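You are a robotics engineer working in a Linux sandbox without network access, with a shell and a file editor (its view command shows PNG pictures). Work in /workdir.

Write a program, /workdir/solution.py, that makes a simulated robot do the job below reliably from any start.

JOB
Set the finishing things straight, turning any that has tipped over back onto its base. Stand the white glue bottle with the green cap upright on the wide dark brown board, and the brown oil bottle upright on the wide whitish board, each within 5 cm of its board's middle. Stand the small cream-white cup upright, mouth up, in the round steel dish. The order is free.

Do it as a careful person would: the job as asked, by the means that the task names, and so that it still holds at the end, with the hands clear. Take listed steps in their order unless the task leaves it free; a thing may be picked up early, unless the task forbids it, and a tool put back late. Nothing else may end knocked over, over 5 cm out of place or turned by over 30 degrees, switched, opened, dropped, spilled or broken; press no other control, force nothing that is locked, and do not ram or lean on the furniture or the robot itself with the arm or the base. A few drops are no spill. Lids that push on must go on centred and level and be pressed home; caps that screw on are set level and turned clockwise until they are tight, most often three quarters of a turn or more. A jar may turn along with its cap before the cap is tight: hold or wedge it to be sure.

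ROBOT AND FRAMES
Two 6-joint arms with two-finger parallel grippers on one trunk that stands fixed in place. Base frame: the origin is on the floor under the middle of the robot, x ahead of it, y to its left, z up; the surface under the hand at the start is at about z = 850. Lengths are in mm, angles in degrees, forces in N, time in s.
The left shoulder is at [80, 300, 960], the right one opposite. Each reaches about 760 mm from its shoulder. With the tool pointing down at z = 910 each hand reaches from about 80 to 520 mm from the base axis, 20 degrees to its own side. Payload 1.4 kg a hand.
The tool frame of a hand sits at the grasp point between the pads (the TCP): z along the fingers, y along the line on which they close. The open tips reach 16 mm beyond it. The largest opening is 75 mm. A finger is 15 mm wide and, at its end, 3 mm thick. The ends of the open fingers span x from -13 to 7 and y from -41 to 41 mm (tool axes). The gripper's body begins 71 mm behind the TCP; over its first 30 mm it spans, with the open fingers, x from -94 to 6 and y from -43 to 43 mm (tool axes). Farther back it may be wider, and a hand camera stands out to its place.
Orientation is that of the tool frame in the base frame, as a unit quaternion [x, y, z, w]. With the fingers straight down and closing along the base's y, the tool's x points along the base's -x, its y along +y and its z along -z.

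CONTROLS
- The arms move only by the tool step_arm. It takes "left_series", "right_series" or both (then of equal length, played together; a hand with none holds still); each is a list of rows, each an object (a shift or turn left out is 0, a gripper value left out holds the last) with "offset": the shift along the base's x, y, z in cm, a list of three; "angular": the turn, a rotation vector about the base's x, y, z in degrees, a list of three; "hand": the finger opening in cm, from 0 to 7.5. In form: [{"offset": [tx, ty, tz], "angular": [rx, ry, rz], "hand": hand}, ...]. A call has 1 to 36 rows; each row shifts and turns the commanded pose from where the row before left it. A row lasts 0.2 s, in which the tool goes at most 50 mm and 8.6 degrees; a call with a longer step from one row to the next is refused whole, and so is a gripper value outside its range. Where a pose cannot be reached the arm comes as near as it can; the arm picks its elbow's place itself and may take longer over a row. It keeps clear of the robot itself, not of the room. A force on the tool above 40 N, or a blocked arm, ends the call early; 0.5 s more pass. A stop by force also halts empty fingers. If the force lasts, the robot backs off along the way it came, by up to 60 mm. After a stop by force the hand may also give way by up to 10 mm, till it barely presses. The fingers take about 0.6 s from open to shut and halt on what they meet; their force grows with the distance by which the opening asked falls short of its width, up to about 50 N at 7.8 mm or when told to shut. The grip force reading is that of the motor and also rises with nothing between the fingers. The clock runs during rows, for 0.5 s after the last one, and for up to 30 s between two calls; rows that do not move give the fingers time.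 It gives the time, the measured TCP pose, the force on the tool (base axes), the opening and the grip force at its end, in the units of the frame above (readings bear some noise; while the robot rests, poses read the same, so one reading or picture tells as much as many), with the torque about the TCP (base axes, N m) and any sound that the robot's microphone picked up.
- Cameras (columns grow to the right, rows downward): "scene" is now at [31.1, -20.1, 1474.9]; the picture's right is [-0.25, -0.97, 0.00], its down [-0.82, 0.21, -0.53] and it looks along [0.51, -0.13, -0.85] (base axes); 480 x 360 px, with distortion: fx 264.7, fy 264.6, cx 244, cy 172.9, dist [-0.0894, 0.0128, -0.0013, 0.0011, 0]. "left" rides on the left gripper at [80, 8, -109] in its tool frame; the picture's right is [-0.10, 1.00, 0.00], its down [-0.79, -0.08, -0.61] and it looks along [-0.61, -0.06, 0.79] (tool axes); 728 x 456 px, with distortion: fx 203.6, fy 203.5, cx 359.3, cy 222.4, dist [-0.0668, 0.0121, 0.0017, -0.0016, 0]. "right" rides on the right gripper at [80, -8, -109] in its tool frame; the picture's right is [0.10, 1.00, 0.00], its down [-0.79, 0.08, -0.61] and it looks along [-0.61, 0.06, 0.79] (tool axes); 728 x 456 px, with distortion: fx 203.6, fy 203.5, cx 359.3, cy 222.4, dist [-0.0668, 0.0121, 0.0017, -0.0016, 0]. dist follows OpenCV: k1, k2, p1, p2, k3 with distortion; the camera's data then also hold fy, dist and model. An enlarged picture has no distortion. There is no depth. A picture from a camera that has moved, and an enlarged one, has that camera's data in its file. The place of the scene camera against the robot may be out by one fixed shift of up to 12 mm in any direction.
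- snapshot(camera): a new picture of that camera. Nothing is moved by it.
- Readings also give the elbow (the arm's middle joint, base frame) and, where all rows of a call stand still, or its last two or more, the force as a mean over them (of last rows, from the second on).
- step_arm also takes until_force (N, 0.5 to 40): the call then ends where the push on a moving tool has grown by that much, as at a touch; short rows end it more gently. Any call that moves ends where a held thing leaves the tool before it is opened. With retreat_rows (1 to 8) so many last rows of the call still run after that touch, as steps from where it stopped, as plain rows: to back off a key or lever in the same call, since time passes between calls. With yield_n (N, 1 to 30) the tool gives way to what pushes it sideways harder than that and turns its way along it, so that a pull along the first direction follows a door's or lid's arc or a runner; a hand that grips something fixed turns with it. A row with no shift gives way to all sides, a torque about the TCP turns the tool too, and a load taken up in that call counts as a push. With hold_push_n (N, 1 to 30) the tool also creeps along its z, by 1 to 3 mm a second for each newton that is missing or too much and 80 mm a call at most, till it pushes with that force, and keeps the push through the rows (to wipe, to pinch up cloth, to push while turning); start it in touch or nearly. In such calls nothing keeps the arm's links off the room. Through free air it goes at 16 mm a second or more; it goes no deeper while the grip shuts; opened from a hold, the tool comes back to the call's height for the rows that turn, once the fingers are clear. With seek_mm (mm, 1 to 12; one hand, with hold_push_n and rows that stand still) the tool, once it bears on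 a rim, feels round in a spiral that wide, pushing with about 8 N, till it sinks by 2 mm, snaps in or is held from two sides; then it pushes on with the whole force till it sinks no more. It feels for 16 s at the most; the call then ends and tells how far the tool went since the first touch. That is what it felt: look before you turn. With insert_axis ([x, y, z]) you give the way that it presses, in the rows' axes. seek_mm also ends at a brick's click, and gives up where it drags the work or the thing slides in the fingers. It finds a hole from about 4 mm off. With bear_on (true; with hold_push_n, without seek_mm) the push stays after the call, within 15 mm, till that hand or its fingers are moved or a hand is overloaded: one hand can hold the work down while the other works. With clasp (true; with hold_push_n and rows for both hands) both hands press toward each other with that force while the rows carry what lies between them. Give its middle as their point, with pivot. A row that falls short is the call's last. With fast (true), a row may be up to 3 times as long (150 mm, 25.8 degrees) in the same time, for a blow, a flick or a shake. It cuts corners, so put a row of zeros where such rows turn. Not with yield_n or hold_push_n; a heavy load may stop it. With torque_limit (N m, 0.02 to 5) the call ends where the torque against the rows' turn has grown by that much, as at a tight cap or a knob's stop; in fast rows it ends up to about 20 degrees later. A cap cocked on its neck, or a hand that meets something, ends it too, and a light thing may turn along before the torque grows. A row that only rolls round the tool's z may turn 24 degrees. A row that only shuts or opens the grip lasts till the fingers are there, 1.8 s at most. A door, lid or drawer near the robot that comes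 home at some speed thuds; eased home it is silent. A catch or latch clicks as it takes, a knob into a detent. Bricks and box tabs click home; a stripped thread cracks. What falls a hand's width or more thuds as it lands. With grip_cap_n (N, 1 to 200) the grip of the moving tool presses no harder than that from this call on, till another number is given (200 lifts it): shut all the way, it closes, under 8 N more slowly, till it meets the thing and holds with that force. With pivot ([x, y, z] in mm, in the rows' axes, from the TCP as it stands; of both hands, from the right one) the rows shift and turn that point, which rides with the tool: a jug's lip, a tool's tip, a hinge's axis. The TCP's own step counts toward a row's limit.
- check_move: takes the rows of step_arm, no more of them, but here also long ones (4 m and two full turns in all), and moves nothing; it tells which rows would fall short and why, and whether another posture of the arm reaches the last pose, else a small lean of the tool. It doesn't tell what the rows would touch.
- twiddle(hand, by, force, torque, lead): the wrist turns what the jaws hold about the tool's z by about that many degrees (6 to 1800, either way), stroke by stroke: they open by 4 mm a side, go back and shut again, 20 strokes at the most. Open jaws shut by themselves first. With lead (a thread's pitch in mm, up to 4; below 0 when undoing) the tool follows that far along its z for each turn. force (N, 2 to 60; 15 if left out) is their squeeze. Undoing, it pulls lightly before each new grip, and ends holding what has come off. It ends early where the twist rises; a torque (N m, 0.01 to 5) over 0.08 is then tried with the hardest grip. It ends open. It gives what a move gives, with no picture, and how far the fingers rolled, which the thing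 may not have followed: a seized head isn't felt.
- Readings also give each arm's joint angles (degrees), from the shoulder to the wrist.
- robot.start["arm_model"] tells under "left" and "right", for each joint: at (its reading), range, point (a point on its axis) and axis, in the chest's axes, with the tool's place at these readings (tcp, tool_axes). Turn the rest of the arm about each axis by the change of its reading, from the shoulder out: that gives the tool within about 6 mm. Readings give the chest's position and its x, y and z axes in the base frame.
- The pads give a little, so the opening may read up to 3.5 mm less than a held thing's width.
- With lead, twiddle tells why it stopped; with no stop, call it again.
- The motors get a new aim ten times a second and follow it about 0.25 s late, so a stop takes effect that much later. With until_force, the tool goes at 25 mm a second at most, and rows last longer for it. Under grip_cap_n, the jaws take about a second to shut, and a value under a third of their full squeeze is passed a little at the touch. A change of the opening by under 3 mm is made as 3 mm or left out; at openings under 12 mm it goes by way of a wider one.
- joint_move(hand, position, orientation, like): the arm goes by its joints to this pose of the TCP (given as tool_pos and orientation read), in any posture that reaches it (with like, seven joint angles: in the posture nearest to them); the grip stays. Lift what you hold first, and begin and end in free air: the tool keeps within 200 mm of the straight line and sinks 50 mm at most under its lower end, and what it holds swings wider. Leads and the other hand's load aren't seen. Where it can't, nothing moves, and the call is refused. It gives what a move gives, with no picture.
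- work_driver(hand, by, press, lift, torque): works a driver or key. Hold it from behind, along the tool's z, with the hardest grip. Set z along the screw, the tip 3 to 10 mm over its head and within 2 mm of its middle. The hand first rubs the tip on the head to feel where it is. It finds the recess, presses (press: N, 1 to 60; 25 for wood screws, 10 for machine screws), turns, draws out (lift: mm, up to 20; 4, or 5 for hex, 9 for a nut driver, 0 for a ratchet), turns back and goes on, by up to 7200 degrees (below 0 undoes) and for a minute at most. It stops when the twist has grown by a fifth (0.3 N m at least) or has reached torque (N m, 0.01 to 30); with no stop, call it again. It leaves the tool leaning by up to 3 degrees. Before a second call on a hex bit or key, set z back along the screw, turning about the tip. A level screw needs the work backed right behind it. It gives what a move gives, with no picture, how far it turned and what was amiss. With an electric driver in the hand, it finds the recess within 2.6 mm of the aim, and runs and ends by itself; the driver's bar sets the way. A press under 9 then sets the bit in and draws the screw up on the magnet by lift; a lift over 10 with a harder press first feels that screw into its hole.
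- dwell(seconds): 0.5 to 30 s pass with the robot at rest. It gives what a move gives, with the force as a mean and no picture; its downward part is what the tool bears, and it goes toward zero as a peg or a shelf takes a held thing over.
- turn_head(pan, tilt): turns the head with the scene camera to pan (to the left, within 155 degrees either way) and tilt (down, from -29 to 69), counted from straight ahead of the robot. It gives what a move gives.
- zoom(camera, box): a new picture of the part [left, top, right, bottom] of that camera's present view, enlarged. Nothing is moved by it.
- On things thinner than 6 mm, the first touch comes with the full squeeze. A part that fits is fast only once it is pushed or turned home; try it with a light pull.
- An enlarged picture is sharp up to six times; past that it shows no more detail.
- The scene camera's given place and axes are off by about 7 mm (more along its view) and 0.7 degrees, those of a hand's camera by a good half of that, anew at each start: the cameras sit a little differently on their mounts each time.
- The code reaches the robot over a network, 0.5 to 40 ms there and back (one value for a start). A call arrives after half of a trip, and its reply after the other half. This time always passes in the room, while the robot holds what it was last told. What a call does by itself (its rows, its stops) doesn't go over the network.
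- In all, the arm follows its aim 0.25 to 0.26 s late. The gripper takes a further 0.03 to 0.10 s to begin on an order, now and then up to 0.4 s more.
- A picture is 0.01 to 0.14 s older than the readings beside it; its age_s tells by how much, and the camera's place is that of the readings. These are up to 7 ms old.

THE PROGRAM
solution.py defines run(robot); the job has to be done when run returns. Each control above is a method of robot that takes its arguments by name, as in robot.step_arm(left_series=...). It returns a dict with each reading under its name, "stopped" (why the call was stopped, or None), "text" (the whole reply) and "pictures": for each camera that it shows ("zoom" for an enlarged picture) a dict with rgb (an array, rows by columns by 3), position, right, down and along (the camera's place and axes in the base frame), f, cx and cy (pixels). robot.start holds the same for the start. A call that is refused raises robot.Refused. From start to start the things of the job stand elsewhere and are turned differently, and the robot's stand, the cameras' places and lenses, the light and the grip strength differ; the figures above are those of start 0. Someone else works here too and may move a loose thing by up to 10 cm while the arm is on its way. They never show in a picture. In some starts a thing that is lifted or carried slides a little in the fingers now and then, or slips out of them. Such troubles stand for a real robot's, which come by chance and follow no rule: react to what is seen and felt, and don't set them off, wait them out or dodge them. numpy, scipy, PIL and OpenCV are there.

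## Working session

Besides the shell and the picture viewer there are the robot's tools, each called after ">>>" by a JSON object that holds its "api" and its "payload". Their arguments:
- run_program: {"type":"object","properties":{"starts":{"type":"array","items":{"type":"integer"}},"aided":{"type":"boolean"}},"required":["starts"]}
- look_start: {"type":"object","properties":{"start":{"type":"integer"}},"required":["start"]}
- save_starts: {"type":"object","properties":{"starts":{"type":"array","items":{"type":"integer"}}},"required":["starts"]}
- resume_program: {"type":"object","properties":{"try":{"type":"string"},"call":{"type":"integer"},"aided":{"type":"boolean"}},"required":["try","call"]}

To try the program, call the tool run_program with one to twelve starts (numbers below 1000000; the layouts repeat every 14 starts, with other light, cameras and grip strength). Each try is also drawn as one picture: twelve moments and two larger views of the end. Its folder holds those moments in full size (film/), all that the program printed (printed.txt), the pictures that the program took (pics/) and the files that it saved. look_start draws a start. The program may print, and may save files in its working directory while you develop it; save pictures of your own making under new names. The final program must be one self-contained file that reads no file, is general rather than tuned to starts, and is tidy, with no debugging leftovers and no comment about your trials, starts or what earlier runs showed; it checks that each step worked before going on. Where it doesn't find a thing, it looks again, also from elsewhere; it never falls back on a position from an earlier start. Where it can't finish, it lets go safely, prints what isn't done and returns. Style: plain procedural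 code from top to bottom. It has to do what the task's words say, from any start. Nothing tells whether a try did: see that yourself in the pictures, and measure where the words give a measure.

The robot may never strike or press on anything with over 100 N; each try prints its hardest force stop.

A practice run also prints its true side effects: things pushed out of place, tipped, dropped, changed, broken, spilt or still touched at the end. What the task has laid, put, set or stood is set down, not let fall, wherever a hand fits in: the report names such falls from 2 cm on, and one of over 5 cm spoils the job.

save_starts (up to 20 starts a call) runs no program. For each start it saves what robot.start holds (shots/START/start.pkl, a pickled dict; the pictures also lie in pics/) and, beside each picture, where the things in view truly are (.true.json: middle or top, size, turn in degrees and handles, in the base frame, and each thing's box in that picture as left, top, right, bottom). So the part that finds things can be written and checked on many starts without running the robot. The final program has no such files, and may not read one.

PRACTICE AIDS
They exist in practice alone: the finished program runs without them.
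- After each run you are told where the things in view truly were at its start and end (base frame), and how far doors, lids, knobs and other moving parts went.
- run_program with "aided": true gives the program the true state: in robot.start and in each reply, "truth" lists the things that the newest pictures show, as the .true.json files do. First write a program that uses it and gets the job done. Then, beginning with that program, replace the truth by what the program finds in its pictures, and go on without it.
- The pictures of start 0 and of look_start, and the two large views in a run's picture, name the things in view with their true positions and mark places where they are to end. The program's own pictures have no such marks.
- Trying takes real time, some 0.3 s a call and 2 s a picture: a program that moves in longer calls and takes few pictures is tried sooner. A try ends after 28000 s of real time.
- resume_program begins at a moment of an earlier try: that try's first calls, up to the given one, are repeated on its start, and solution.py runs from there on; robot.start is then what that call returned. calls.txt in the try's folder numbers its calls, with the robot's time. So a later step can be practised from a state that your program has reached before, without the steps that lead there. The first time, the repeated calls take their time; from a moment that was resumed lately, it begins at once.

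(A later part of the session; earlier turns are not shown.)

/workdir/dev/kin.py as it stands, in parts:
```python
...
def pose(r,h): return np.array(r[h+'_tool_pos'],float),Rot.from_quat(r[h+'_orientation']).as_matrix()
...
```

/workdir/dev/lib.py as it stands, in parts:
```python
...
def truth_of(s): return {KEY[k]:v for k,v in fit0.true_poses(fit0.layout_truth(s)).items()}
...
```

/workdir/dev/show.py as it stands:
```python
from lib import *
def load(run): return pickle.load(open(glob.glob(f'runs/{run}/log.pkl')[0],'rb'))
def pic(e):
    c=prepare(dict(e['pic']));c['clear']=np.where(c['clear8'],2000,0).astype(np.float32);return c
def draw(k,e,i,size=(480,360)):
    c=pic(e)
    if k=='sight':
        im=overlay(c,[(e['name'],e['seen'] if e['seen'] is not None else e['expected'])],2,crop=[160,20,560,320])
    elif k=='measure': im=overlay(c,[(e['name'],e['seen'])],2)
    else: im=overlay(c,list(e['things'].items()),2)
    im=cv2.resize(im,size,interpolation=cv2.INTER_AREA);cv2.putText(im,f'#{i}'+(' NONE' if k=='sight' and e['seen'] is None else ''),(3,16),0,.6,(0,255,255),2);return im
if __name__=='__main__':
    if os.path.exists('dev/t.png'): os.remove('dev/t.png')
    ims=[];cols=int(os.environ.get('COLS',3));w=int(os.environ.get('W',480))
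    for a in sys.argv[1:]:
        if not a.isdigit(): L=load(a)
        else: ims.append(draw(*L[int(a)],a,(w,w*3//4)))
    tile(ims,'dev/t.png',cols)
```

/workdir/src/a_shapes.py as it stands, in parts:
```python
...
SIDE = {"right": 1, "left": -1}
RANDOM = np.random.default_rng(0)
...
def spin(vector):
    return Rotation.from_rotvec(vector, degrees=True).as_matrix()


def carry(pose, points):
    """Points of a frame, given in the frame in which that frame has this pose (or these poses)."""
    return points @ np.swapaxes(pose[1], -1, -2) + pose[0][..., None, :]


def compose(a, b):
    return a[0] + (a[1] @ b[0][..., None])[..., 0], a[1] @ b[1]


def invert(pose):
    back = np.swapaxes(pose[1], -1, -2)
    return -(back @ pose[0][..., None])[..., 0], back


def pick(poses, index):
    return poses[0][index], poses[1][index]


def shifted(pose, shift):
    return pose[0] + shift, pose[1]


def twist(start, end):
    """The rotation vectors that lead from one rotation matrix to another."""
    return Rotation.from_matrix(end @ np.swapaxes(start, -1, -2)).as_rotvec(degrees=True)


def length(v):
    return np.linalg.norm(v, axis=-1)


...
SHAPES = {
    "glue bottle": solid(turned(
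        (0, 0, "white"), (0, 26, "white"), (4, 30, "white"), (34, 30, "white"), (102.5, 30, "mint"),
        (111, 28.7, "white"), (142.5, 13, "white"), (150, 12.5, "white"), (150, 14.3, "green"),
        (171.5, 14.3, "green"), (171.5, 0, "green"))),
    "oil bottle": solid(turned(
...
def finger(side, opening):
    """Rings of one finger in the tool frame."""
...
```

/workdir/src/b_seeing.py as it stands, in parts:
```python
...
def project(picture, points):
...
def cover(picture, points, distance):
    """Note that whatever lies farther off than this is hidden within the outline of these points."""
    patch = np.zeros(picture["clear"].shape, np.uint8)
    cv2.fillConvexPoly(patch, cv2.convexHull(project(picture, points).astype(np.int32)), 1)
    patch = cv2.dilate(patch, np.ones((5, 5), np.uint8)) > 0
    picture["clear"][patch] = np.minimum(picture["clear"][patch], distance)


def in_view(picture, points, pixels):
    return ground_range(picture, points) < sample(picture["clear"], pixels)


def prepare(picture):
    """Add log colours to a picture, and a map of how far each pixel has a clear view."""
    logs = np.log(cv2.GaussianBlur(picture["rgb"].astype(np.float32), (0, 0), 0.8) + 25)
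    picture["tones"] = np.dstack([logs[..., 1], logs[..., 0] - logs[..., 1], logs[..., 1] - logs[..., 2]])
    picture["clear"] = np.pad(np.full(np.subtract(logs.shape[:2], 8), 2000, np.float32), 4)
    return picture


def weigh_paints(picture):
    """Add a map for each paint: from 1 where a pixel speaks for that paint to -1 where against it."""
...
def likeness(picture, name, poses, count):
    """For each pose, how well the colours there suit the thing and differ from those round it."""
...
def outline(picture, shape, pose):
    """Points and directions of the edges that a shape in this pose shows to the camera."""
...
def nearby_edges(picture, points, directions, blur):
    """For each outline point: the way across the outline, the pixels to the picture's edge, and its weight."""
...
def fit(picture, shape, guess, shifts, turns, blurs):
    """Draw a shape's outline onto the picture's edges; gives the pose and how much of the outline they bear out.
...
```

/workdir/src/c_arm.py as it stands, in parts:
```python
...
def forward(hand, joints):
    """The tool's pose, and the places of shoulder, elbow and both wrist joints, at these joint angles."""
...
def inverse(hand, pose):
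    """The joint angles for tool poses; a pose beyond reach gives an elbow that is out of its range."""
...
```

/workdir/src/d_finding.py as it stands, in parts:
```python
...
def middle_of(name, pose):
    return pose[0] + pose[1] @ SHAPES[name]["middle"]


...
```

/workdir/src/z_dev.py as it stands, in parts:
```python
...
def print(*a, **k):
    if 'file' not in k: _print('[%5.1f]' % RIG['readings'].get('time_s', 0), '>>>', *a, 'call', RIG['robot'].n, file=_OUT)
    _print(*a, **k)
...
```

View /workdir/dev/t.png

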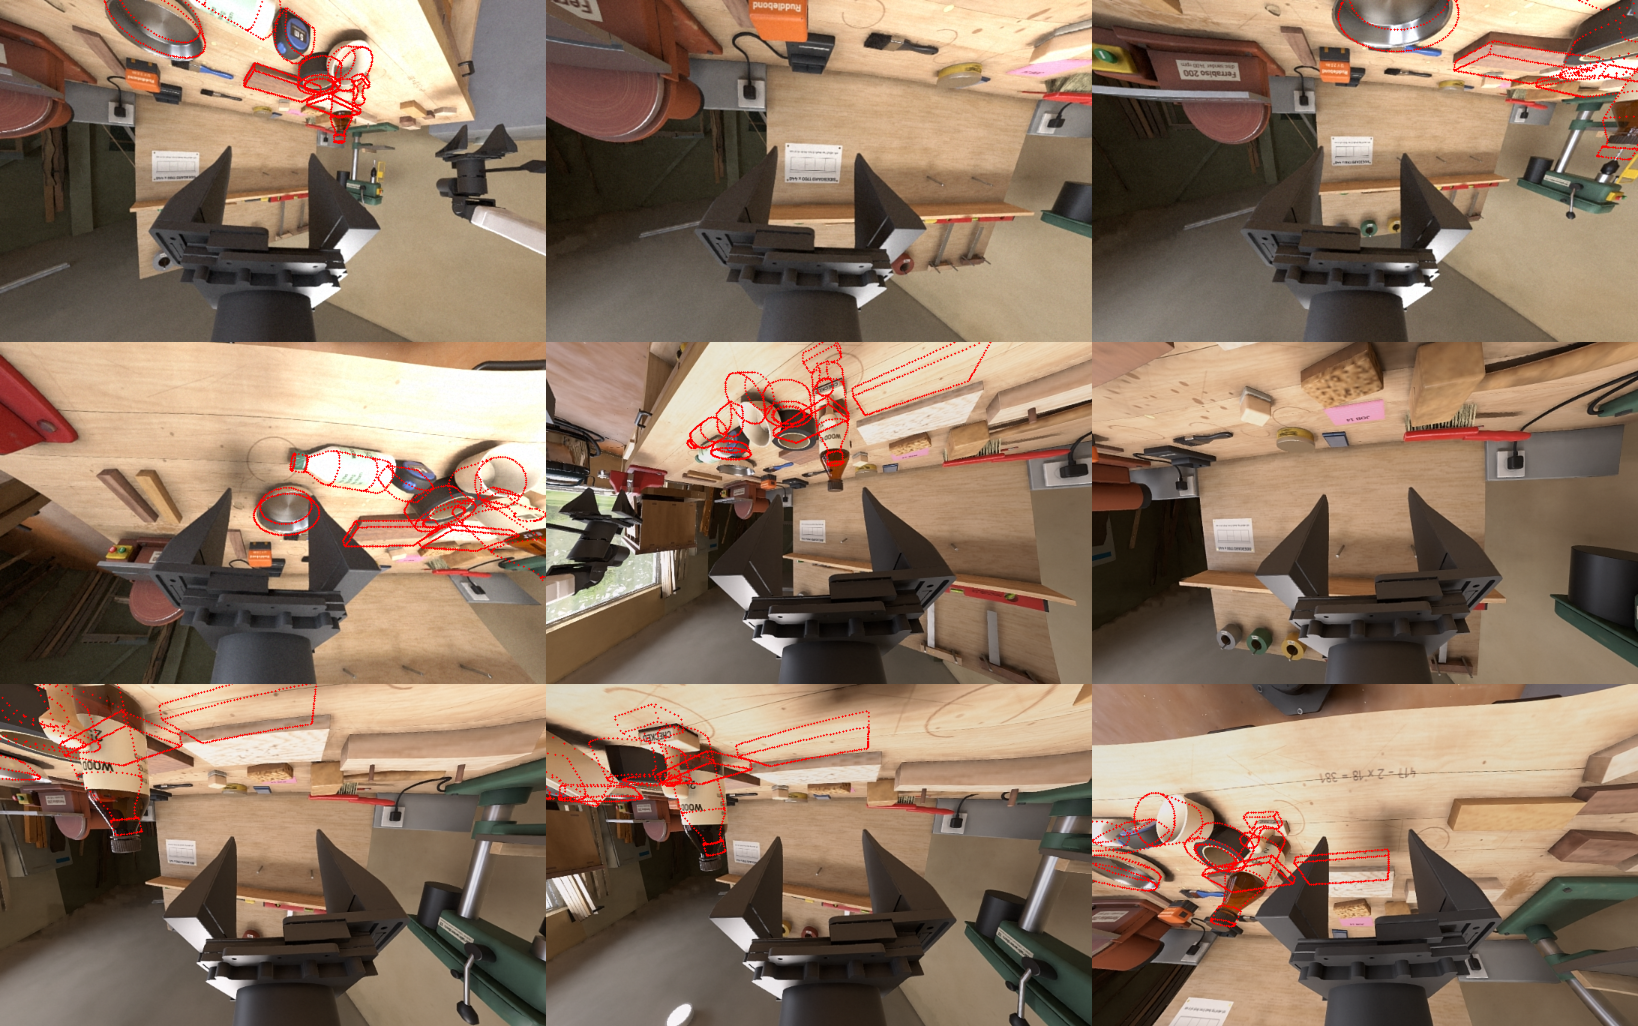

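```bash
cd /workdir && export OMP_NUM_THREADS=1 OPENBLAS_NUM_THREADS=1 && cat > dev/r4.py <<'E'
from show import *
def toolpic(e):
    picture = prepare(dict(e['pic'], **e['mount']))
    for side in (1, -1):
        cover(picture, np.concatenate([ring for ring, _ in finger(side, e['opening'])]), 0)
    cover(picture, np.array([[x, y, z] for x in (-94, 7) for y in (-62, 62) for z in (-58, -100)], float), 0)
    return picture
def scene(things):
    parts=[]
    for n,p in things.items():
        P,D,a,b,m=SHAPES[n]['edges'];R=p[1].T
        parts.append((carry(p,P),D@R,a@R,b@R,m,carry(p,SHAPES[n]['triangles'].reshape(-1,3)).reshape(-1,3,3)))
    cols=[np.concatenate(c) for c in zip(*parts)]
    return {'edges':cols[:5],'triangles':cols[5]}
def step(hand,views,x,blur,sig,model):
    A=np.diag(1/sig**2);b=-x/sig**2;tot=0;n=0;per=[]
    for c,q,P,D,e in views:
        back=invert(forward(hand,model(q,x,e))[0]);p=carry(back,P);d=D@back[1].T
        uv=project(c,p);ok=in_view(c,p,uv)&((p-c['position'])@c['along']>0.4*length(p-c['position']))
        if ok.sum()<10: per.append(0);continue
        across,gaps,w=nearby_edges(c,p[ok],d[ok],blur)
        S=np.array([((project(c,carry(invert(forward(hand,model(q,x+0.1*u,e))[0]),P[ok]))-uv[ok])*across).sum(1)*10 for u in np.eye(len(x))])
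        pull=S*w/(4*blur**2);A+=pull@S.T;b+=pull@gaps;tot+=w.sum();n+=ok.sum();per.append(w.mean())
    return x+np.linalg.solve(A,b),tot/max(n,1),per
def solve(hand,views,x,sig,model,blurs=(8,6,4,3,2,1.5,1.2,1.2)):
    for bl in blurs: x,sc,per=step(hand,views,x,bl,sig,model)
    return x,sc,per
const=lambda q,x,e:q+x
def mkviews(L,hand,things):
    S=scene(things);V=[]
    for e in L:
        if e['hand']!=hand: continue
        c=toolpic(e);eye={'position':carry(e['tool'],c['position'][None])[0]}
        P,D=outline(eye,S,(np.zeros(3),np.eye(3)));V.append((c,inverse(hand,e['tool']),P,D,e))
    return V
if __name__=='__main__':
  for run in sys.argv[1:]:
    L=load(run);things=truth_of(int(run.split('start')[1]))
    for hand in SIDE:
        V=mkviews(L,hand,things)
        R=[solve(hand,V[2:7:2],np.array([0,0,0,a,b,0.]),np.array([1,1,1,4,4,4.]),const) for a in(-8,-4,0,4,8) for b in(-4,0,4)]
        x=max(R,key=lambda r:r[1])[0]
        x,sc,per=solve(hand,V,x,np.array([3,3,3,6,6,6.]),const,(4,3,3,2,2,1.5,1.2,1.2))
        print(run,hand,'offsets',x,'sc %.2f'%sc)
        for v,p in zip(V,per):
            y,s,_=solve(hand,[v],np.zeros(6),np.ones(6)*1.5,lambda q,z,e:q+x+z,(4,3,3,2,2,1.5,1.2,1.2))
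            a,b=forward(hand,v[1]+x)[0],forward(hand,v[1]+x+y)[0]
            print('   ',v[1].round(),'%.2f -> %.2f'%(p,s),'res',b[0]-a[0],twist(a[1],b[1]),'dq',x+y,'total',b[0]-v[4]['tool'][0])
E
python dev/r4.py 007_start4 > /tmp/a.txt & python dev/r4.py 007_start2 > /tmp/b.txt; wait; cat /tmp/a.txt /tmp/b.txt
```

```text
007_start4 right offsets [-0.4 -0.3 -0.   0.1 -0.7  2.6] sc 0.57
    [ -1. -11.  91.  80.  -1.  -0.] 0.57 -> 0.63 res [-0.7 -2.2  0. ] [-0.1 -0.4  0.1] dq [-0.9 -0.9  0.4 -0.2 -0.8  2. ] total [-1.7  0.   1.6]
    [  0. -43. 121.  37.   0.   0.] 0.60 -> 0.65 res [-2.4 -1.2  1.1] [-0.1 -0.2  0.1] dq [-0.9 -0.9 -0.   0.4 -1.2  2.3] total [-3.6  0.9  2.5]
    [  8. -30. 109.  48. -18. -12.] 0.56 -> 0.62 res [-2.4 -1.9 -0. ] [-0.1 -0.4 -0. ] dq [-0.8 -1.1  0.5  0.1 -0.9  2.2] total [-4.6 -0.5  1.8]
    [ -6. -30. 113.  48. -29.  46.] 0.61 -> 0.65 res [-2.9 -0.9  0.7] [-0.2 -0.3  0.3] dq [-0.8 -0.9  0.   0.6 -1.1  2. ] total [-3.8  0.   4.5]
    [ 20. -38. 118.  46.  -8. -74.] 0.58 -> 0.61 res [-2.8 -1.4  2.3] [-0.3 -0.3  0.2] dq [-0.4 -0.9 -0.3  0.8 -0.6  2.1] total [-5.2 -1.6  2.2]
    [ 32. -26. 105.  53.  33.  26.] 0.55 -> 0.64 res [-2.3 -0.5 -0.6] [-0.  -0.3  0.3] dq [-0.2 -1.2  0.7 -0.2 -0.7  2.3] total [-2.8  0.7  0.4]
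    [ -4. -17.  96.  68. -46. -49.] 0.58 -> 0.61 res [-2.7 -1.6  1.7] [-0.3 -0.3  0.1] dq [-0.7 -0.8 -0.3  1.  -0.6  1.9] total [-5.6 -0.7  4.2]
    [ 1.  6. 70. 65. -7. -7.] 0.61 -> 0.62 res [-1.  -1.5 -0.1] [-0.  -0.2  0.1] dq [-0.7 -0.8  0.7 -0.3 -0.9  2.3] total [-2.7 -0.3  2.3]
    [-5. 32. 34. 68. -6. -7.] 0.48 -> 0.74 res [-0.2 -0.2 -0.5] [-0.1  0.1  0.2] dq [-0.4 -0.3 -0.   0.2 -0.7  2.4] total [-1.9  0.3  2.6]
    [-6. 37. 53. 27. -9. -5.] 0.00 -> 0.00 res [0. 0. 0.] [0. 0. 0.] dq [-0.4 -0.3 -0.   0.1 -0.7  2.6] total [-1.5 -0.3  3.7]
    [-21. -10. 122.   1. -29. -11.] 0.58 -> 0.70 res [-0.3 -0.7 -0.5] [0.3 0.2 0.2] dq [-0.7 -0.2 -0.2  0.4 -1.3  2.6] total [-2.   0.5  2.3]
    [-26. -12. 134.  -6. -38. -16.] 0.53 -> 0.64 res [-1.8 -0.4 -0.3] [ 0.2 -0.2  0.1] dq [-0.8 -0.6  0.4 -0.2 -1.2  2.6] total [-3.4  0.9  2.3]
    [-20.  -2. 113.  18. -29. -22.] 0.56 -> 0.63 res [-1.8 -2.8 -0.3] [ 0.1 -0.1 -0.2] dq [-1.  -0.6  0.3 -0.  -1.   2.4] total [-3.2 -1.7  2.6]
    [-13.  18.  73.  79.  -2. -13.] 0.54 -> 0.63 res [ 0.1 -2.6 -0.7] [-0.1 -0.2 -0. ] dq [-0.8 -0.5  0.3 -0.3 -0.7  2.2] total [-0.6 -0.9  1.4]
    [-21.  14.  81.  77.  -3.  64.] 0.58 -> 0.65 res [ 0.5 -0.6 -0.7] [-0.3  0.1  0.4] dq [-0.3 -0.1 -0.2  0.  -0.4  2.2] total [ 2.  -0.8  2.3]
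    [ -0. -12.  91.  80.  -0.   1.] 0.57 -> 0.63 res [-0.5 -2.3  0.7] [-0.1 -0.3  0. ] dq [-0.9 -0.6  0.   0.  -0.8  2. ] total [-1.5 -0.   2.2]
    [-48. -10. 106.  64.   0.  -0.] 0.55 -> 0.70 res [-0.7 -1.9  0. ] [-0.1 -0.4  0.2] dq [-1.  -0.5  0.1 -0.3 -1.2  1.9] total [ 0.5 -0.1  1.6]
007_start4 left offsets [1.7 0.7 0.9 5.5 1.1 0.1] sc 0.33
    [  0. -11.  92.  79.  -0.  -1.] 0.32 -> 0.68 res [19.5 -4.3 -3.5] [-0.1  0.3 -0. ] dq [ 0.6  4.7 -1.6  4.3  0.8 -1. ] total [ -5.1  -0.9 -12.5]
    [  0. -43. 120.  37.   1.   0.] 0.42 -> 0.66 res [19.7 -4.8 -6.1] [-0.2  0.8 -0.8] dq [ 0.5  5.   0.6  2.4  0.8 -0.3] total [  5.8  -0.3 -33.9]
    [ -8. -30. 109.  47.  17.  12.] 0.43 -> 0.69 res [19.4 -3.2 -6.2] [-0.3  1.1 -0.3] dq [ 1.9  5.1 -0.2  3.3  1.7  0.2] total [  3.6   4.2 -29.6]
    [-20. -38. 117.  46.   9.  76.] 0.35 -> 0.70 res [19.2 -1.5 -7.4] [-0.2  1.3 -0.4] dq [4.  5.1 0.2 3.3 3.5 1.6] total [  6.6   8.3 -34.8]
    [  5. -30. 114.  47.  28. -47.] 0.41 -> 0.69 res [19.4 -6.4 -4.3] [-0.2  1.  -0. ] dq [-0.8  4.8 -0.4  2.7 -0.5 -2. ] total [  5.   -2.8 -23.5]
    [-31. -25. 105.  54. -32. -28.] 0.35 -> 0.60 res [16.3 -1.8 -3.2] [ 0.1  0.5 -0.2] dq [ 3.6  3.6 -0.   3.1  2.5  2. ] total [  2.   12.5 -24.9]
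    [  4. -17.  97.  68.  47.  50.] 0.43 -> 0.69 res [18.3 -5.9 -3.9] [-0.2  1.2 -0.5] dq [-0.   4.7 -1.2  3.4  0.7 -1.6] total [  1.1  -2.3 -17.5]
    [-1.  6. 69. 65.  6.  7.] 0.26 -> 0.38 res [ 5.2 -2.2  0.3] [-0.1 -0.4  0.1] dq [ 1.3  1.4  0.2  5.   0.9 -0.4] total [-15.3   6.2 -19.4]
    [ 5. 32. 34. 68.  7.  7.] 0.20 -> 0.21 res [-0.4  2.3 -0.2] [-0.1 -0.  -0.4] dq [2.1 0.6 1.1 5.5 1.6 0.7] total [-20.3  12.1 -23.1]
    [ 6. 36. 53. 26.  9.  5.] 0.07 -> 0.08 res [-0.1  2.3 -1.4] [0.  0.2 0.3] dq [1.9 0.8 1.  5.5 1.  0.1] total [-16.8  15.6 -32.8]
    [ 21.  -9. 121.   2.  29.  11.] 0.26 -> 0.38 res [ 4.8 -4.5 -4. ] [-0.7 -0.1 -0.3] dq [ 0.9  1.6  1.3  3.9  0.9 -0.9] total [-12.2  -1.2 -31.8]
    [ 26. -12. 135.  -7.  38.  16.] 0.36 -> 0.41 res [ 2.4  2.7 -0.5] [-0.2  0.  -0. ] dq [2.  1.6 0.3 5.4 1.4 0.2] total [-15.    3.3 -25.9]
    [ 20.  -2. 113.  18.  28.  22.] 0.28 -> 0.33 res [ 5.4 -2.7 -4. ] [-0.6 -0.6 -0.8] dq [ 1.4  1.7  1.2  3.8  1.9 -0.1] total [-16.5  -1.1 -27.2]
    [13. 19. 72. 79.  2. 13.] 0.23 -> 0.32 res [ 6.4 -4.9 -5.9] [-0.9 -0.1 -0.1] dq [ 1.1  1.7  0.9  4.6  1.9 -0.4] total [-20.4  -4.2 -11.6]
    [ 7.  8. 88. 74.  1. 91.] 0.26 -> 0.38 res [ 1.9 -2.3  0.2] [-0.3 -0.8 -0.5] dq [1.5 0.2 1.4 4.8 1.5 0.4] total [-25.7   1.1 -11.2]
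    [ -0. -11.  91.  80.  -0.   1.] 0.33 -> 0.69 res [19.1 -4.3 -3.9] [-0.2  0.3 -0. ] dq [ 0.7  4.6 -1.4  4.3  1.  -0.9] total [ -5.4  -0.8 -12.9]
    [ 47.  -9. 106.  64.  -0.  -0.] 0.11 -> 0.14 res [ 0.  -0.8  5. ] [ 1.2 -0.2 -0.3] dq [ 1.1 -0.3  0.6  5.8  0.3 -0. ] total [-21.  -17.3  -4.6]
007_start2 right offsets [-1.2  0.  -1.6  1.  -1.3  0.6] sc 0.26
    [ -1. -12.  92.  79.  -1.  -0.] 0.24 -> 0.41 res [-1.8 -4.5  4.9] [-0.5 -1.5 -0. ] dq [-2.1 -1.2 -1.6  0.7 -1.2 -0.4] total [-2.1 -5.4 11.6]
    [  0. -42. 120.  37.   0.  -0.] 0.18 -> 0.19 res [-4.3 -1.3  3.7] [-0.2 -0.3 -0. ] dq [-1.6 -0.7 -2.1  2.  -1.5  0.2] total [-5.9 -2.8 11.8]
    [  8. -31. 110.  47. -18. -13.] 0.29 -> 0.59 res [-6.   0.4  1.1] [ 1.7 -0.8 -1.3] dq [-1.2 -2.4  0.4 -0.3 -1.1  2.8] total [-6.8 -1.6  9.4]
    [ -6. -29. 112.  48. -29.  47.] 0.36 -> 0.62 res [-5.2 -0.3  1.3] [ 1.1 -0.8 -1. ] dq [-1.8 -2.1  0.1  0.1 -1.7  1.9] total [-5.8 -2.6 10.9]
    [ 21. -38. 118.  46.  -8. -75.] 0.26 -> 0.61 res [-5.9  0.5  1.1] [ 2.  -0.6 -0.9] dq [-0.6 -2.  -0.2  0.1 -1.   2.8] total [-6.7 -1.9  8.7]
    [ 31. -26. 106.  54.  32.  26.] 0.18 -> 0.21 res [1.3 0.4 1.4] [-1.  -0.8  0.8] dq [-0.8 -0.3 -1.1 -0.1 -0.7 -0.8] total [ 1.4 -1.9  7.9]
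    [ -4. -16.  96.  68. -46. -50.] 0.51 -> 0.60 res [-5.1 -1.  -1.2] [ 0.5  0.1 -0.8] dq [-1.7 -1.5 -0.   0.5 -1.5  1.3] total [-5.5 -3.3  7.7]
    [ 1.  6. 69. 66. -7. -7.] 0.22 -> 0.37 res [-1.5  3.9  4.4] [ 0.2 -1.1 -0.2] dq [-0.5 -1.  -1.   0.2 -0.8  1.3] total [-2.6 -0.1 11.7]
    [-5. 31. 37. 67. -7. -7.] 0.17 -> 0.18 res [-3.1  0.8  3.7] [-0.3 -0.1 -0. ] dq [-1.  -0.5 -1.7  1.5 -1.   0.5] total [-5.7 -5.4 10.7]
    [ -6.  37.  52.  26. -10.  -5.] 0.18 -> 0.26 res [-0.8  1.  -0.8] [0.4 0.2 0.2] dq [-1.2 -0.  -1.4  1.1 -1.7  0.8] total [-2.2 -7.9  7.8]
    [-21. -10. 122.   2. -29. -11.] 0.25 -> 0.28 res [ 3.1 -2.4  0.7] [0.1 0.5 0.6] dq [-1.6  1.3 -3.2  2.2 -2.1  0. ] total [ 3.2 -7.9  9.9]
    [-26. -13. 134.  -6. -37. -16.] 0.26 -> 0.27 res [ 3.6 -1.7  0.7] [0.2 0.5 0.6] dq [-1.4  1.3 -3.2  2.2 -2.   0. ] total [ 4.4 -7.2  9.8]
    [-20.  -2. 114.  17. -29. -21.] 0.24 -> 0.32 res [-4.9  5.9  5.6] [-1.  -0.8 -0.6] dq [-0.1 -2.4  0.   0.5  0.6  1.2] total [-4.1  0.3 14.7]
    [-13.  19.  73.  79.  -2. -13.] 0.28 -> 0.36 res [-2.3 -5.1  8. ] [-1.  -0.7 -0.2] dq [-1.7 -0.7 -2.5  1.7 -0.6  0.1] total [-2.2 -8.4 14.5]
    [-21.  14.  81.  77.  -3.  64.] 0.22 -> 0.66 res [ 1.2 -3.6  1. ] [-0.5 -0.5 -1.7] dq [-1.5 -0.3 -1.3  0.4 -0.8  1.9] total [ 2.3 -7.8  9. ]
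    [ -0. -11.  90.  80.  -0.   1.] 0.24 -> 0.41 res [-1.7 -3.9  5.4] [-0.6 -1.5 -0. ] dq [-1.8 -1.2 -1.7  0.8 -1.  -0.2] total [-2.1 -4.9 12.1]
    [-48. -10. 106.  63.   0.  -1.] 0.14 -> 0.26 res [-3.2  2.4  0.7] [ 0.5 -0.4 -0.9] dq [-1.8 -0.7 -1.1  1.4 -1.8  1.1] total [-3.4  0.2  7.9]
007_start2 left offsets [-1.  -2.9  0.8 -2.6 -2.1 -2.6] sc 0.39
    [  1. -12.  92.  79.   1.   1.] 0.57 -> 0.66 res [-5.2  4.8 -0.1] [-0.3 -0.2  0.2] dq [ 0.6 -4.1  1.7 -2.5 -1.3 -1.5] total [-2.4  4.8  9.5]
    [ -1. -43. 120.  37.  -1.  -0.] 0.41 -> 0.63 res [-9.5  3.1  5.5] [-0.1 -0.2  0.1] dq [ 0.4 -4.3 -0.3 -0.3 -0.9 -2.2] total [-12.6   2.8  21.3]
    [ -7. -30. 110.  47.  18.  12.] 0.51 -> 0.65 res [-7.7  3.5  3.6] [-0.3 -0.2  0.1] dq [-0.  -4.4  0.6 -1.2 -1.3 -2.4] total [-9.6  3.  18. ]
    [-20. -38. 117.  46.   9.  76.] 0.31 -> 0.67 res [-10.3   1.4   5.2] [-0.9 -0.4 -0.1] dq [-1.4 -4.9  0.5 -1.  -2.1 -3.4] total [-13.6   3.7  20.1]
    [  5. -30. 114.  47.  28. -47.] 0.46 -> 0.62 res [-9.8  4.   3.1] [ 0.  -0.1 -0.2] dq [ 0.8 -4.4  0.5 -0.2 -0.6 -1.3] total [-10.2   3.3  15.6]
    [-31. -26. 105.  53. -32. -28.] 0.23 -> 0.60 res [-6.7 -1.3  1.4] [-0.8  0.3 -0.2] dq [-1.8 -3.7  0.4 -1.  -2.1 -3.9] total [-7.8 -1.3 17.5]
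    [  4. -17.  97.  68.  46.  50.] 0.57 -> 0.66 res [-7.3  4.4  0.9] [-0.2 -0.4  0.1] dq [ 0.5 -4.4  1.6 -1.4 -1.1 -1.3] total [-9.5  4.  10. ]
    [-1.  6. 69. 65.  7.  8.] 0.34 -> 0.65 res [-5.1  5.3 -3.2] [-0.2  0.1  0.2] dq [ 0.1 -4.4  3.1 -3.3 -1.4 -2.2] total [-6.2  2.8 16. ]
    [ 5. 31. 36. 68.  7.  7.] 0.27 -> 0.43 res [-1.8 -3.8  1.8] [1.2 0.1 0.3] dq [-2.  -3.   0.4 -2.  -3.9 -2.5] total [-2.9 -8.3 27.5]
    [ 6. 37. 52. 26. 10.  5.] 0.12 -> 0.33 res [ 0.1 -0.7  3.8] [ 0.2 -0.5 -0.1] dq [-1.1 -3.1  0.6 -2.7 -2.2 -2.5] total [-1.6 -7.4 36.8]
    [ 21.  -9. 122.   2.  29.  11.] 0.35 -> 0.68 res [-7.7  7.9 -2.7] [-0.2  0.1 -0.3] dq [ 1.2 -3.6  1.7 -2.2  0.3 -1.9] total [-7.9  4.4 18.7]
    [ 26. -12. 134.  -7.  38.  16.] 0.34 -> 0.62 res [-8.5  7.6 -2.8] [-0.1 -0.  -0.2] dq [ 1.4 -3.7  1.8 -2.2  0.3 -1.6] total [-7.3  5.  16.4]
    [ 20.  -2. 113.  19.  29.  22.] 0.30 -> 0.64 res [-7.7 10.7 -4.4] [-0.2 -0.1  0.1] dq [ 1.4 -3.5  2.2 -2.8 -0.1 -1.3] total [-5.3  8.4 15.2]
    [13. 19. 72. 79.  2. 13.] 0.24 -> 0.63 res [-5.4 10.  -6.6] [-0.4  0.4  0.2] dq [ 0.9 -3.5  3.1 -3.7 -1.4 -1. ] total [-0.5  9.1  7.3]
    [ 7.  8. 88. 75.  1. 91.] 0.21 -> 0.63 res [-4.1  4.  -0. ] [ 0.5  0.2 -0.1] dq [-0.4 -3.6  1.6 -2.6 -2.5 -1.9] total [-1.1  4.5 15.9]
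    [  0. -11.  92.  80.   0.   1.] 0.57 -> 0.65 res [-4.9  4.5  0.3] [-0.3 -0.2  0.2] dq [ 0.5 -4.1  1.6 -2.5 -1.3 -1.6] total [-2.2  4.5  9.9]
    [ 47. -10. 106.  63.  -0.  -1.] 0.10 -> 0.63 res [-3.2  4.2 -1. ] [0.4 0.3 0.7] dq [-0.2 -2.8  1.  -2.9 -2.5 -2.3] total [ 0.7  7.6 10. ]
```

```bash
cd /workdir && export OMP_NUM_THREADS=1 OPENBLAS_NUM_THREADS=1 && cat > dev/r5.py <<'E'
from r4 import *
from scipy.optimize import least_squares
def loc(v,guess,blurs=(6,4,3,2,1.5,1.2,1.2),sh=10,tu=3):
    c,q,P,D,e=v
    eye=carry(e['tool'],c['position'][None])[0];facing=eye-P
    S={'edges':(P,D,facing,facing,np.ones(len(P),bool)),'triangles':np.empty((0,3,3)),'middle':eye}
    p,s=fit(c,S,invert(guess),sh,tu,blurs)
    uv=project(c,carry(p,P));n=in_view(c,carry(p,P),uv).sum()
    return invert(p),s*max(n,0.5*len(P))/max(n,150)
def model(hand,q,x):
    p=forward(hand,q+x[:6])[0];return p[0]+x[6:9],p[1]
def regress(hand,good,f=model,n=9,sig=None):
    sig=np.array([5]*6+[50]*3+[5]*(n-9),float) if sig is None else sig
    def res(x): return np.concatenate([np.r_[(f(hand,q,x)[0]-p[0])/1.5,twist(f(hand,q,x)[1],p[1])/0.3] for q,p in good]+[x/sig])
    return least_squares(res,np.zeros(n),loss='soft_l1').x
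if __name__=='__main__':
  out={}
  for run in sys.argv[1:]:
    L=load(run);things=truth_of(int(run.split('start')[1]))
    for hand in SIDE:
        V=mkviews(L,hand,things);best=[(None,0)]*len(V);x=np.zeros(9)
        for rnd in range(3):
            for i,v in enumerate(V):
                if best[i][1]>0.55 or (rnd==0 and i not in(0,2,3,12,13)): continue
                for k in range(250 if rnd==0 else 25):
                    g=model(hand,v[1],x);sp=1 if rnd==0 else 0.3*k/25
                    r=loc(v,(g[0]+sp*12*RANDOM.normal(size=3),spin(sp*4*RANDOM.normal(size=3))@g[1]))
                    if r[1]>best[i][1]: best[i]=r
                    if r[1]>0.55: break
            good=[(v[1],b[0]) for v,b in zip(V,best) if b[1]>0.5]
            x=regress(hand,good)
        out[run,hand]=[(v[1],b[0],b[1],v[4]['aim']) for v,b in zip(V,best)]
        print(run,hand,x)
        for v,b in zip(V,best):
            if b[1]>0.5: m=model(hand,v[1],x);print('   ',v[1].round(),'%.2f'%b[1],'total',b[0][0]-v[4]['tool'][0],twist(v[4]['tool'][1],b[0][1]),'res',b[0][0]-m[0],twist(m[1],b[0][1]))
    pickle.dump(out,open(f'dev/o1/{run}.pkl','wb')) if os.path.isdir('dev/o1') else pickle.dump(out,open(f'/tmp/{run}.pkl','wb'))
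E
python dev/r5.py 007_start4 007_start0 > /tmp/a.txt & python dev/r5.py 007_start2 > /tmp/b.txt; wait; cat /tmp/a.txt /tmp/b.txt | awk '/^007/{n=0} {n++; if(n==1||n%2==0)print}'
```

```text
007_start4 right [ 0.  -0.1  0.1 -0.4 -0.5  2.8 -2.8 -3.7  0.9]
    [ -1. -11.  91.  80.  -1.  -0.] 0.63 total [-0.3 -0.9  0.5] [ 1.5 -0.7 -2.3] res [ 1.1 -0.9 -0.8] [ 0.1 -0.2  0.1]
    [  8. -30. 109.  48. -18. -12.] 0.62 total [-4.7 -0.9  1.3] [ 2.2  0.4 -1.3] res [-1.1 -0.6 -1. ] [-0.1 -0.4 -0.2]
    [ 20. -38. 118.  46.  -8. -74.] 0.61 total [-5.1 -2.1  3.6] [ 1.9  0.8 -1.1] res [-1.1 -0.2  3.1] [-0.5 -0.   0. ]
    [ -4. -17.  96.  68. -46. -49.] 0.61 total [-3.7 -2.7  5.2] [ 1.4  1.4 -1.2] res [ 0.4 -1.3  2.9] [-0.2 -0.   0.1]
    [-5. 32. 34. 68. -6. -7.] 0.74 total [-1.5  0.1  2.3] [ 2.2 -0.1 -1.5] res [ 0.5  0.1 -0.2] [-0.1  0.2  0. ]
    [-26. -12. 134.  -6. -38. -16.] 0.64 total [-3.4  0.9  2.3] [ 2.7 -0.  -0.5] res [-0.5  1.3 -0.4] [ 0.1 -0.2 -0.1]
    [-13.  18.  73.  79.  -2. -13.] 0.63 total [-0.9 -0.7  1. ] [ 1.  -0.8 -2.9] res [ 0.2 -0.4 -0.3] [ 0.  -0.3 -0.2]
    [ -0. -12.  91.  80.  -0.   1.] 0.63 total [-1.2 -0.4  2. ] [ 1.5 -0.5 -2.5] res [ 0.3 -0.3  0.6] [ 0.  -0.1 -0.1]
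007_start4 left [ 0.9 -0.7  0.7  7.9  1.1 -0.5 33.2 -1.3 -9.1]
    [  0. -11.  92.  79.  -0.  -1.] 0.55 total [ -4.5  -3.8 -17.2] [-1.4  6.9  1.8] res [-1.1 -2.  -4.4] [-0.  -0.9  0.7]
    [ -8. -30. 109.  47.  17.  12.] 0.69 total [  5.1   4.2 -30.5] [0.  8.2 0.3] res [-0.1  0.6  0.5] [-0.   0.1 -0.1]
    [  5. -30. 114.  47.  28. -47.] 0.70 total [  6.8  -3.  -24.5] [-1.6  8.   0.8] res [-1.1 -0.5  1.2] [0.3 0.  0.3]
    [  4. -17.  97.  68.  47.  50.] 0.69 total [  2.4  -2.8 -17.2] [-1.6  8.3  0.6] res [-0.5 -0.4  1.5] [ 0.1  0.1 -0.2]
    [ 21.  -9. 121.   2.  29.  11.] 0.56 total [ 10.4 -11.7 -34.1] [-3.5  7.3  0.8] res [-0.1 -5.  -1.3] [0.4 0.1 0.6]
    [ 20.  -2. 113.  18.  28.  22.] 0.59 total [  5.6  -8.3 -28.3] [-4.1  7.1  1.1] res [ 0.7  0.  -1.3] [-0.2 -0.1  0.6]
    [ 7.  8. 88. 74.  1. 91.] 0.71 total [ -2.9  -2.1 -13.2] [-2.4  8.1  1.3] res [ 1.1  1.6 -0.7] [-0.3  0.5 -0. ]
    [ 47.  -9. 106.  64.  -0.  -0.] 0.72 total [  7.9 -26.8 -11.5] [-6.6  4.2  0.8] res [-0.3  1.3  1.2] [ 0.  -0.2 -0.3]
007_start0 right [ 0.3 -0.4  0.2  3.2  0.1  1.  12.3 -2.9 -1.3]
    [ -0. -11.  92.  79.  -0.   1.] 0.55 total [-1.6 -0.7 -2.2] [ 0.4  3.1 -0.8] res [0.9 0.2 0.7] [ 0.1 -0.  -0.2]
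    [  8. -31. 109.  47. -17. -13.] 0.53 total [ 0.3 -3.7 -9.4] [ 0.1  3.4 -0.5] res [-0.2 -1.2  0.7] [-0.1 -0.1 -0.1]
    [ 19. -38. 118.  46.  -9. -75.] 0.55 total [ 2.6 -5.6 -7.2] [-0.9  3.6 -0.5] res [ 0.8 -0.6  5. ] [-0.6  0.3 -0.1]
    [ -4. -17.  97.  68. -47. -49.] 0.55 total [ 0.7 -4.1 -0.4] [0.  4.  0.1] res [ 1.9 -3.8  5.2] [-0.5  0.2  0.5]
    [-4. 32. 36. 67. -6. -7.] 0.63 total [-1.9  1.6 -5.9] [ 0.7  3.2 -0.3] res [-1.6  0.2  1.2] [-0.2  0.1  0.2]
    [-25. -13. 134.  -6. -38. -16.] 0.53 total [  4.6   4.  -11. ] [2.2 3.2 0. ] res [-0.2  0.5 -1. ] [0.  0.2 0.1]
    [-13.  19.  72.  79.  -2. -13.] 0.54 total [-1.2  2.5 -1.2] [ 1.   2.7 -0.9] res [ 0.5 -0.3 -1.5] [ 0.3 -0.3 -0.2]
    [ -0. -12.  91.  79.  -0.   1.] 0.55 total [-1.6 -0.7 -2.1] [ 0.4  2.9 -0.9] res [0.9 0.3 0.9] [ 0.1 -0.2 -0.2]
007_start0 left [ 0.1 -0.   0.1  0.6  0.4  1.2  0.6  1.2  1.4]
    [  0. -11.  91.  80.   0.   0.] 0.61 total [-2.1  3.4  0.5] [-0.2  0.6 -1.3] res [-0.1  2.4 -0. ] [-0.2 -0.  -0. ]
    [ -8. -30. 109.  47.  17.  13.] 0.57 total [1.4 0.5 1.6] [ 1.2  0.9 -0.9] res [ 2.5 -0.8  2.3] [0.5 0.7 0.1]
    [  6. -30. 114.  47.  29. -46.] 0.68 total [-2.7  1.2  0.1] [ 0.4  0.1 -1.2] res [-0.9  0.5  0.8] [-0.1 -0.1 -0.2]
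    [  4. -16.  97.  68.  47.  50.] 0.67 total [-0.5  0.4 -0.1] [ 0.4 -0.3 -1. ] res [ 0.5 -0.2 -0.7] [ 0.4 -0.1 -0.2]
    [ 5. 31. 38. 67.  7.  7.] 0.70 total [-2.6 -0.  -0.9] [ 0.4  0.6 -0.9] res [-1.2 -1.1 -0.4] [-0.1  0.   0.2]
    [ 26. -13. 134.  -6.  38.  17.] 0.60 total [-2.7 -1.8 -0.3] [ 0.9 -0.2 -0.5] res [-1.8 -2.2  0.4] [ 0.2 -0.4  0.3]
    [13. 19. 73. 79.  2. 13.] 0.66 total [-0.5  1.4  0.9] [-0.7  0.7 -1.1] res [ 1.4  0.9 -0.2] [-0.4  0.2  0.1]
    [ -0. -11.  91.  80.  -0.   1.] 0.66 total [-1.9  1.8 -1.1] [-0.2  0.3 -1.2] res [ 0.1  0.8 -1.7] [-0.2 -0.4 -0. ]
007_start2 right [ -0.3  -0.4   0.2  -2.5  -0.7   3.4 -11.4  -3.7   0.3]
    [ -1. -12.  92.  79.  -1.  -0.] 0.59 total [ 0.9 -3.9  1.2] [ 2.  -2.8 -2.8] res [ 2.9 -3.3 -1.7] [ 0.2 -0.2  0.4]
    [  8. -31. 110.  47. -18. -13.] 0.59 total [-6.7 -1.7  8.4] [ 3.1 -1.2 -1.9] res [-0.1 -1.4  0.2] [-0.1  0.1 -0.2]
    [ 21. -38. 118.  46.  -8. -75.] 0.61 total [-8.3  0.4  8.2] [ 3.1 -0.9 -1.7] res [-0.2  1.5  1.3] [-0.6  0.1 -0. ]
    [ -4. -16.  96.  68. -46. -50.] 0.61 total [-6.8 -2.   6.6] [ 1.7 -0.3 -1.9] res [-0.3  0.7  1. ] [-0.1 -0.   0. ]
    [-5. 31. 37. 67. -7. -7.] 0.69 total [-3.4 -1.5  6.9] [ 2.8 -2.3 -2. ] res [ 1.   1.  -1.7] [0.1 0.2 0.1]
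    [-26. -13. 134.  -6. -37. -16.] 0.58 total [-8.4 -2.3  8.8] [ 2.6 -1.9 -0.8] res [ 0.2  1.  -0.4] [ 0.4 -0.1 -0. ]
    [-13.  19.  73.  79.  -2. -13.] 0.59 total [-2.  -3.6  3.3] [ 0.7 -2.8 -3.6] res [-0.1 -0.4  1.7] [-0.  -0.1 -0.1]
    [ -0. -11.  90.  80.  -0.   1.] 0.60 total [-2.5 -0.6  4.3] [ 1.6 -2.9 -3.2] res [-0.5 -0.   1.3] [-0.2 -0.2 -0. ]
007_start2 left [ -1.1   0.4  -1.8  -3.4  -1.9  -2.9 -22.1   6.7  -2.1]
    [  1. -12.  92.  79.   1.   1.] 0.66 total [-1.4  6.1  6.6] [ 0.5 -5.1  2.3] res [ 1.4  0.8 -1.7] [-0.2 -0.2 -0. ]
    [ -7. -30. 110.  47.  18.  12.] 0.64 total [-8.8  3.7 17.8] [-1.7 -4.   2.2] res [ 1.2  0.8 -0.3] [ 0.  -0.2  0.2]
    [  5. -30. 114.  47.  28. -47.] 0.63 total [-10.    5.1  16.6] [-0.3 -3.4  1.8] res [-1.3 -0.7  0.2] [ 0.3  0.1 -0.2]
    [  4. -17.  97.  68.  46.  50.] 0.67 total [-10.    4.8   9.6] [ 0.6 -3.3  1.8] res [-1.3 -1.1 -0.1] [-0.  -0.5  0.2]
    [ 5. 31. 36. 68.  7.  7.] 0.72 total [-7.1  0.7 13.9] [-0.4 -4.4  2.3] res [ 0.9 -0.9 -0.4] [0.1 0.2 0. ]
    [ 26. -12. 134.  -7.  38.  16.] 0.65 total [-8.5  7.3 16.9] [ 0.2 -3.3  1.4] res [-0.5 -1.2 -1.5] [ 0.2  0.1 -0.2]
    [13. 19. 72. 79.  2. 13.] 0.62 total [-3.9  8.2  5.4] [ 2.1 -4.4  2.4] res [-2.3  0.7  0.9] [-0.1  0.   0.3]
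    [  0. -11.  92.  80.   0.   1.] 0.66 total [-2.2  5.3  7.8] [ 0.5 -5.2  2.4] res [ 0.7  0.1 -0.6] [-0.1 -0.3  0.1]
```

```bash
cd /workdir && export OMP_NUM_THREADS=1 OPENBLAS_NUM_THREADS=1 && ls dev/o1 /tmp/007* 2>&1 | head; cat > dev/r6.py <<'E'
from r5 import *
Q0=np.array([0,26.5,93,60,0,0.])
def placed(picture,pose):
    c=dict(picture,position=carry(pose,picture['position'][None])[0])
    for a in('right','down','along'): c[a]=pose[1]@picture[a]
    return c
def gauge(hand,picture,q,things,top=12):
    steps=np.arange(-12,12.1,1.5)
    offs=np.array([[0,0,0,a,b,c] for a in steps for b in steps for c in steps[::2]])
    tools=shifted(forward(hand,q+offs)[0],forward(hand,Q0)[0][0]-forward(hand,Q0+offs)[0][0])
    read=forward(hand,q)[0]
    c=placed(picture,read);weigh_paints(c)
    moves=compose(read,invert(tools))
    col=sum(likeness(c,n,compose(moves,p),60) for n,p in things.items())
    S=scene(things);P,D=outline(c,S,(np.zeros(3),np.eye(3)));facing=c['position']-P
    S={'edges':(P,D,facing,facing,np.ones(len(P),bool)),'triangles':np.empty((0,3,3)),'middle':c['position']}
    R=[fit(c,S,pick(moves,i),8,2,(5,4,3,2,1.5,1.2,1.2)) for i in np.argsort(-col)[:top]]
    k=np.argmax([r[1] for r in R]);p,s=R[k]
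    return compose(invert(p),read),s,k,sum(r[1]>s-0.04 for r in R)
if __name__=='__main__':
  for st in map(int,sys.argv[1:]):
    L=load(f'007_start{st}');H=[e for k,e in load(f'006_start{st}') if k=='look'][1]['things'];T=truth_of(st)
    ref=pickle.load(open(glob.glob(f'dev/o1/007_start{st}.pkl')[0] if os.path.isdir('dev/o1') else f'/tmp/007_start{st}.pkl','rb'))
    off=np.median([middle_of(n,H[n])-middle_of(n,T[n]) for n in H],0)
    for hand in SIDE:
        E=[e for e in L if e['hand']==hand]
        for i in (0,2,6,13,16):
            e=E[i];q=inverse(hand,e['tool']);t=time.time()
            tool,s,k,n=gauge(hand,toolpic(e),q,H)
            r=ref[f'007_start{st}',hand][i]
            print(st,hand[0],i,'sc %.2f rank %d agree %d'%(s,k,n),'err',tool[0]-r[1][0]-off,twist(r[1][1],tool[1]),'ref %.2f'%r[2],'%.1fs'%(time.time()-t))
E
python dev/r6.py 4 0 > /tmp/a.txt & python dev/r6.py 2 > /tmp/b.txt; wait; cat /tmp/a.txt /tmp/b.txt
```

```text
/tmp/007_start0.pkl
/tmp/007_start2.pkl
/tmp/007_start4.pkl
dev/o1
4 r 0 sc 0.67 rank 2 agree 3 err [-0.8 -0.8 -0.5] [ 0.  -0.3  0. ] ref 0.63 1.0s
4 r 2 sc 0.66 rank 5 agree 3 err [ 0.3 -1.2  0.4] [ 0.  -0.   0.1] ref 0.62 0.9s
4 r 6 sc 0.63 rank 1 agree 4 err [-0.3 -1.1 -2. ] [ 0.1 -0.3  0.1] ref 0.61 0.8s
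4 r 13 sc 0.65 rank 1 agree 5 err [ 0.8 -0.4 -0.6] [ 0.  -0.1  0.1] ref 0.63 0.8s
4 r 16 sc 0.40 rank 4 agree 1 err [ 0.5 -0.5  1. ] [ 0.1  0.2 -0.1] ref 0.71 0.6s
4 l 0 sc 0.72 rank 3 agree 3 err [0.8 4.2 9.2] [ 0.2  1.2 -0.5] ref 0.55 0.9s
4 l 2 sc 0.72 rank 0 agree 5 err [-1.1  0.6  1.5] [0.  0.1 0.1] ref 0.69 0.9s
4 l 6 sc 0.70 rank 5 agree 5 err [-0.6  0.7  0.6] [0.  0.  0.1] ref 0.69 0.8s
4 l 13 sc 0.68 rank 7 agree 3 err [-0.7  0.2 -0.6] [-0.  -0.2  0.1] ref 0.68 0.8s
4 l 16 sc 0.32 rank 5 agree 3 err [-0.4  3.5  1.2] [-0.1  0.2 -0.1] ref 0.72 0.6s
0 r 0 sc 0.55 rank 2 agree 8 err [-0.9 -4.6 -1.9] [ 0.2 -0.3  0.4] ref 0.55 0.8s
0 r 2 sc 0.52 rank 1 agree 6 err [-4.4 -1.3 -3.5] [-0. -1.  0.] ref 0.53 0.8s
0 r 6 sc 0.50 rank 6 agree 8 err [-3.7 -1.3 -2.1] [-0.2 -0.8  0.1] ref 0.55 0.7s
0 r 13 sc 0.44 rank 10 agree 6 err [-2.6 -3.1 -2. ] [ 0.1 -0.7 -0.3] ref 0.54 0.8s
0 r 16 sc 0.46 rank 0 agree 3 err [-1.  -4.5 -2.3] [ 0.5 -0.3  0.1] ref 0.66 0.6s
0 l 0 sc 0.64 rank 2 agree 5 err [-2.3 -2.1 -0.6] [ 0.1 -0.   0.4] ref 0.61 0.8s
0 l 2 sc 0.60 rank 1 agree 5 err [-4.6  2.9 -2.5] [-0.5 -0.7  0.1] ref 0.57 0.9s
0 l 6 sc 0.59 rank 4 agree 9 err [-0.3  1.3  0.9] [-0.   0.1  0. ] ref 0.67 0.9s
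0 l 13 sc 0.57 rank 1 agree 6 err [-1.3 -0.3 -1.8] [-0.1 -0.2  0.2] ref 0.66 0.8s
0 l 16 sc 0.23 rank 7 agree 5 err [-6.5 -5.1 -2.6] [ 0.1 -0.3  0.7] ref 0.72 0.6s
2 r 0 sc 0.62 rank 0 agree 5 err [-4.1  1.   4.2] [-0.4 -0.  -0.3] ref 0.59 0.9s
2 r 2 sc 0.62 rank 0 agree 8 err [-1.8 -0.9  1.8] [-0.2 -0.  -0.1] ref 0.59 0.9s
2 r 6 sc 0.63 rank 1 agree 9 err [-0.1 -2.7  1. ] [0.  0.  0.2] ref 0.61 0.8s
2 r 13 sc 0.60 rank 3 agree 4 err [ 1.  -1.8 -0.7] [ 0.1 -0.2  0.3] ref 0.59 0.8s
2 r 16 sc 0.33 rank 8 agree 3 err [-1.3 -0.2  3.3] [-0.3  0.1 -0.2] ref 0.71 0.6s
2 l 0 sc 0.68 rank 0 agree 4 err [-1.5 -0.   3.6] [0.  0.4 0.2] ref 0.66 0.8s
2 l 2 sc 0.67 rank 2 agree 5 err [-0.6  0.7  1.6] [-0.1  0.2  0.1] ref 0.64 0.9s
2 l 6 sc 0.68 rank 1 agree 9 err [0.2 1.2 1. ] [-0.1  0.2  0. ] ref 0.67 0.8s
2 l 13 sc 0.67 rank 1 agree 2 err [1.7 2.2 0.1] [-0.2  0.3 -0.2] ref 0.62 0.7s
2 l 16 sc 0.15 rank 10 agree 5 err [-4.5 -6.6 -1.8] [-0.4  0.1  1. ] ref 0.58 0.5s
```

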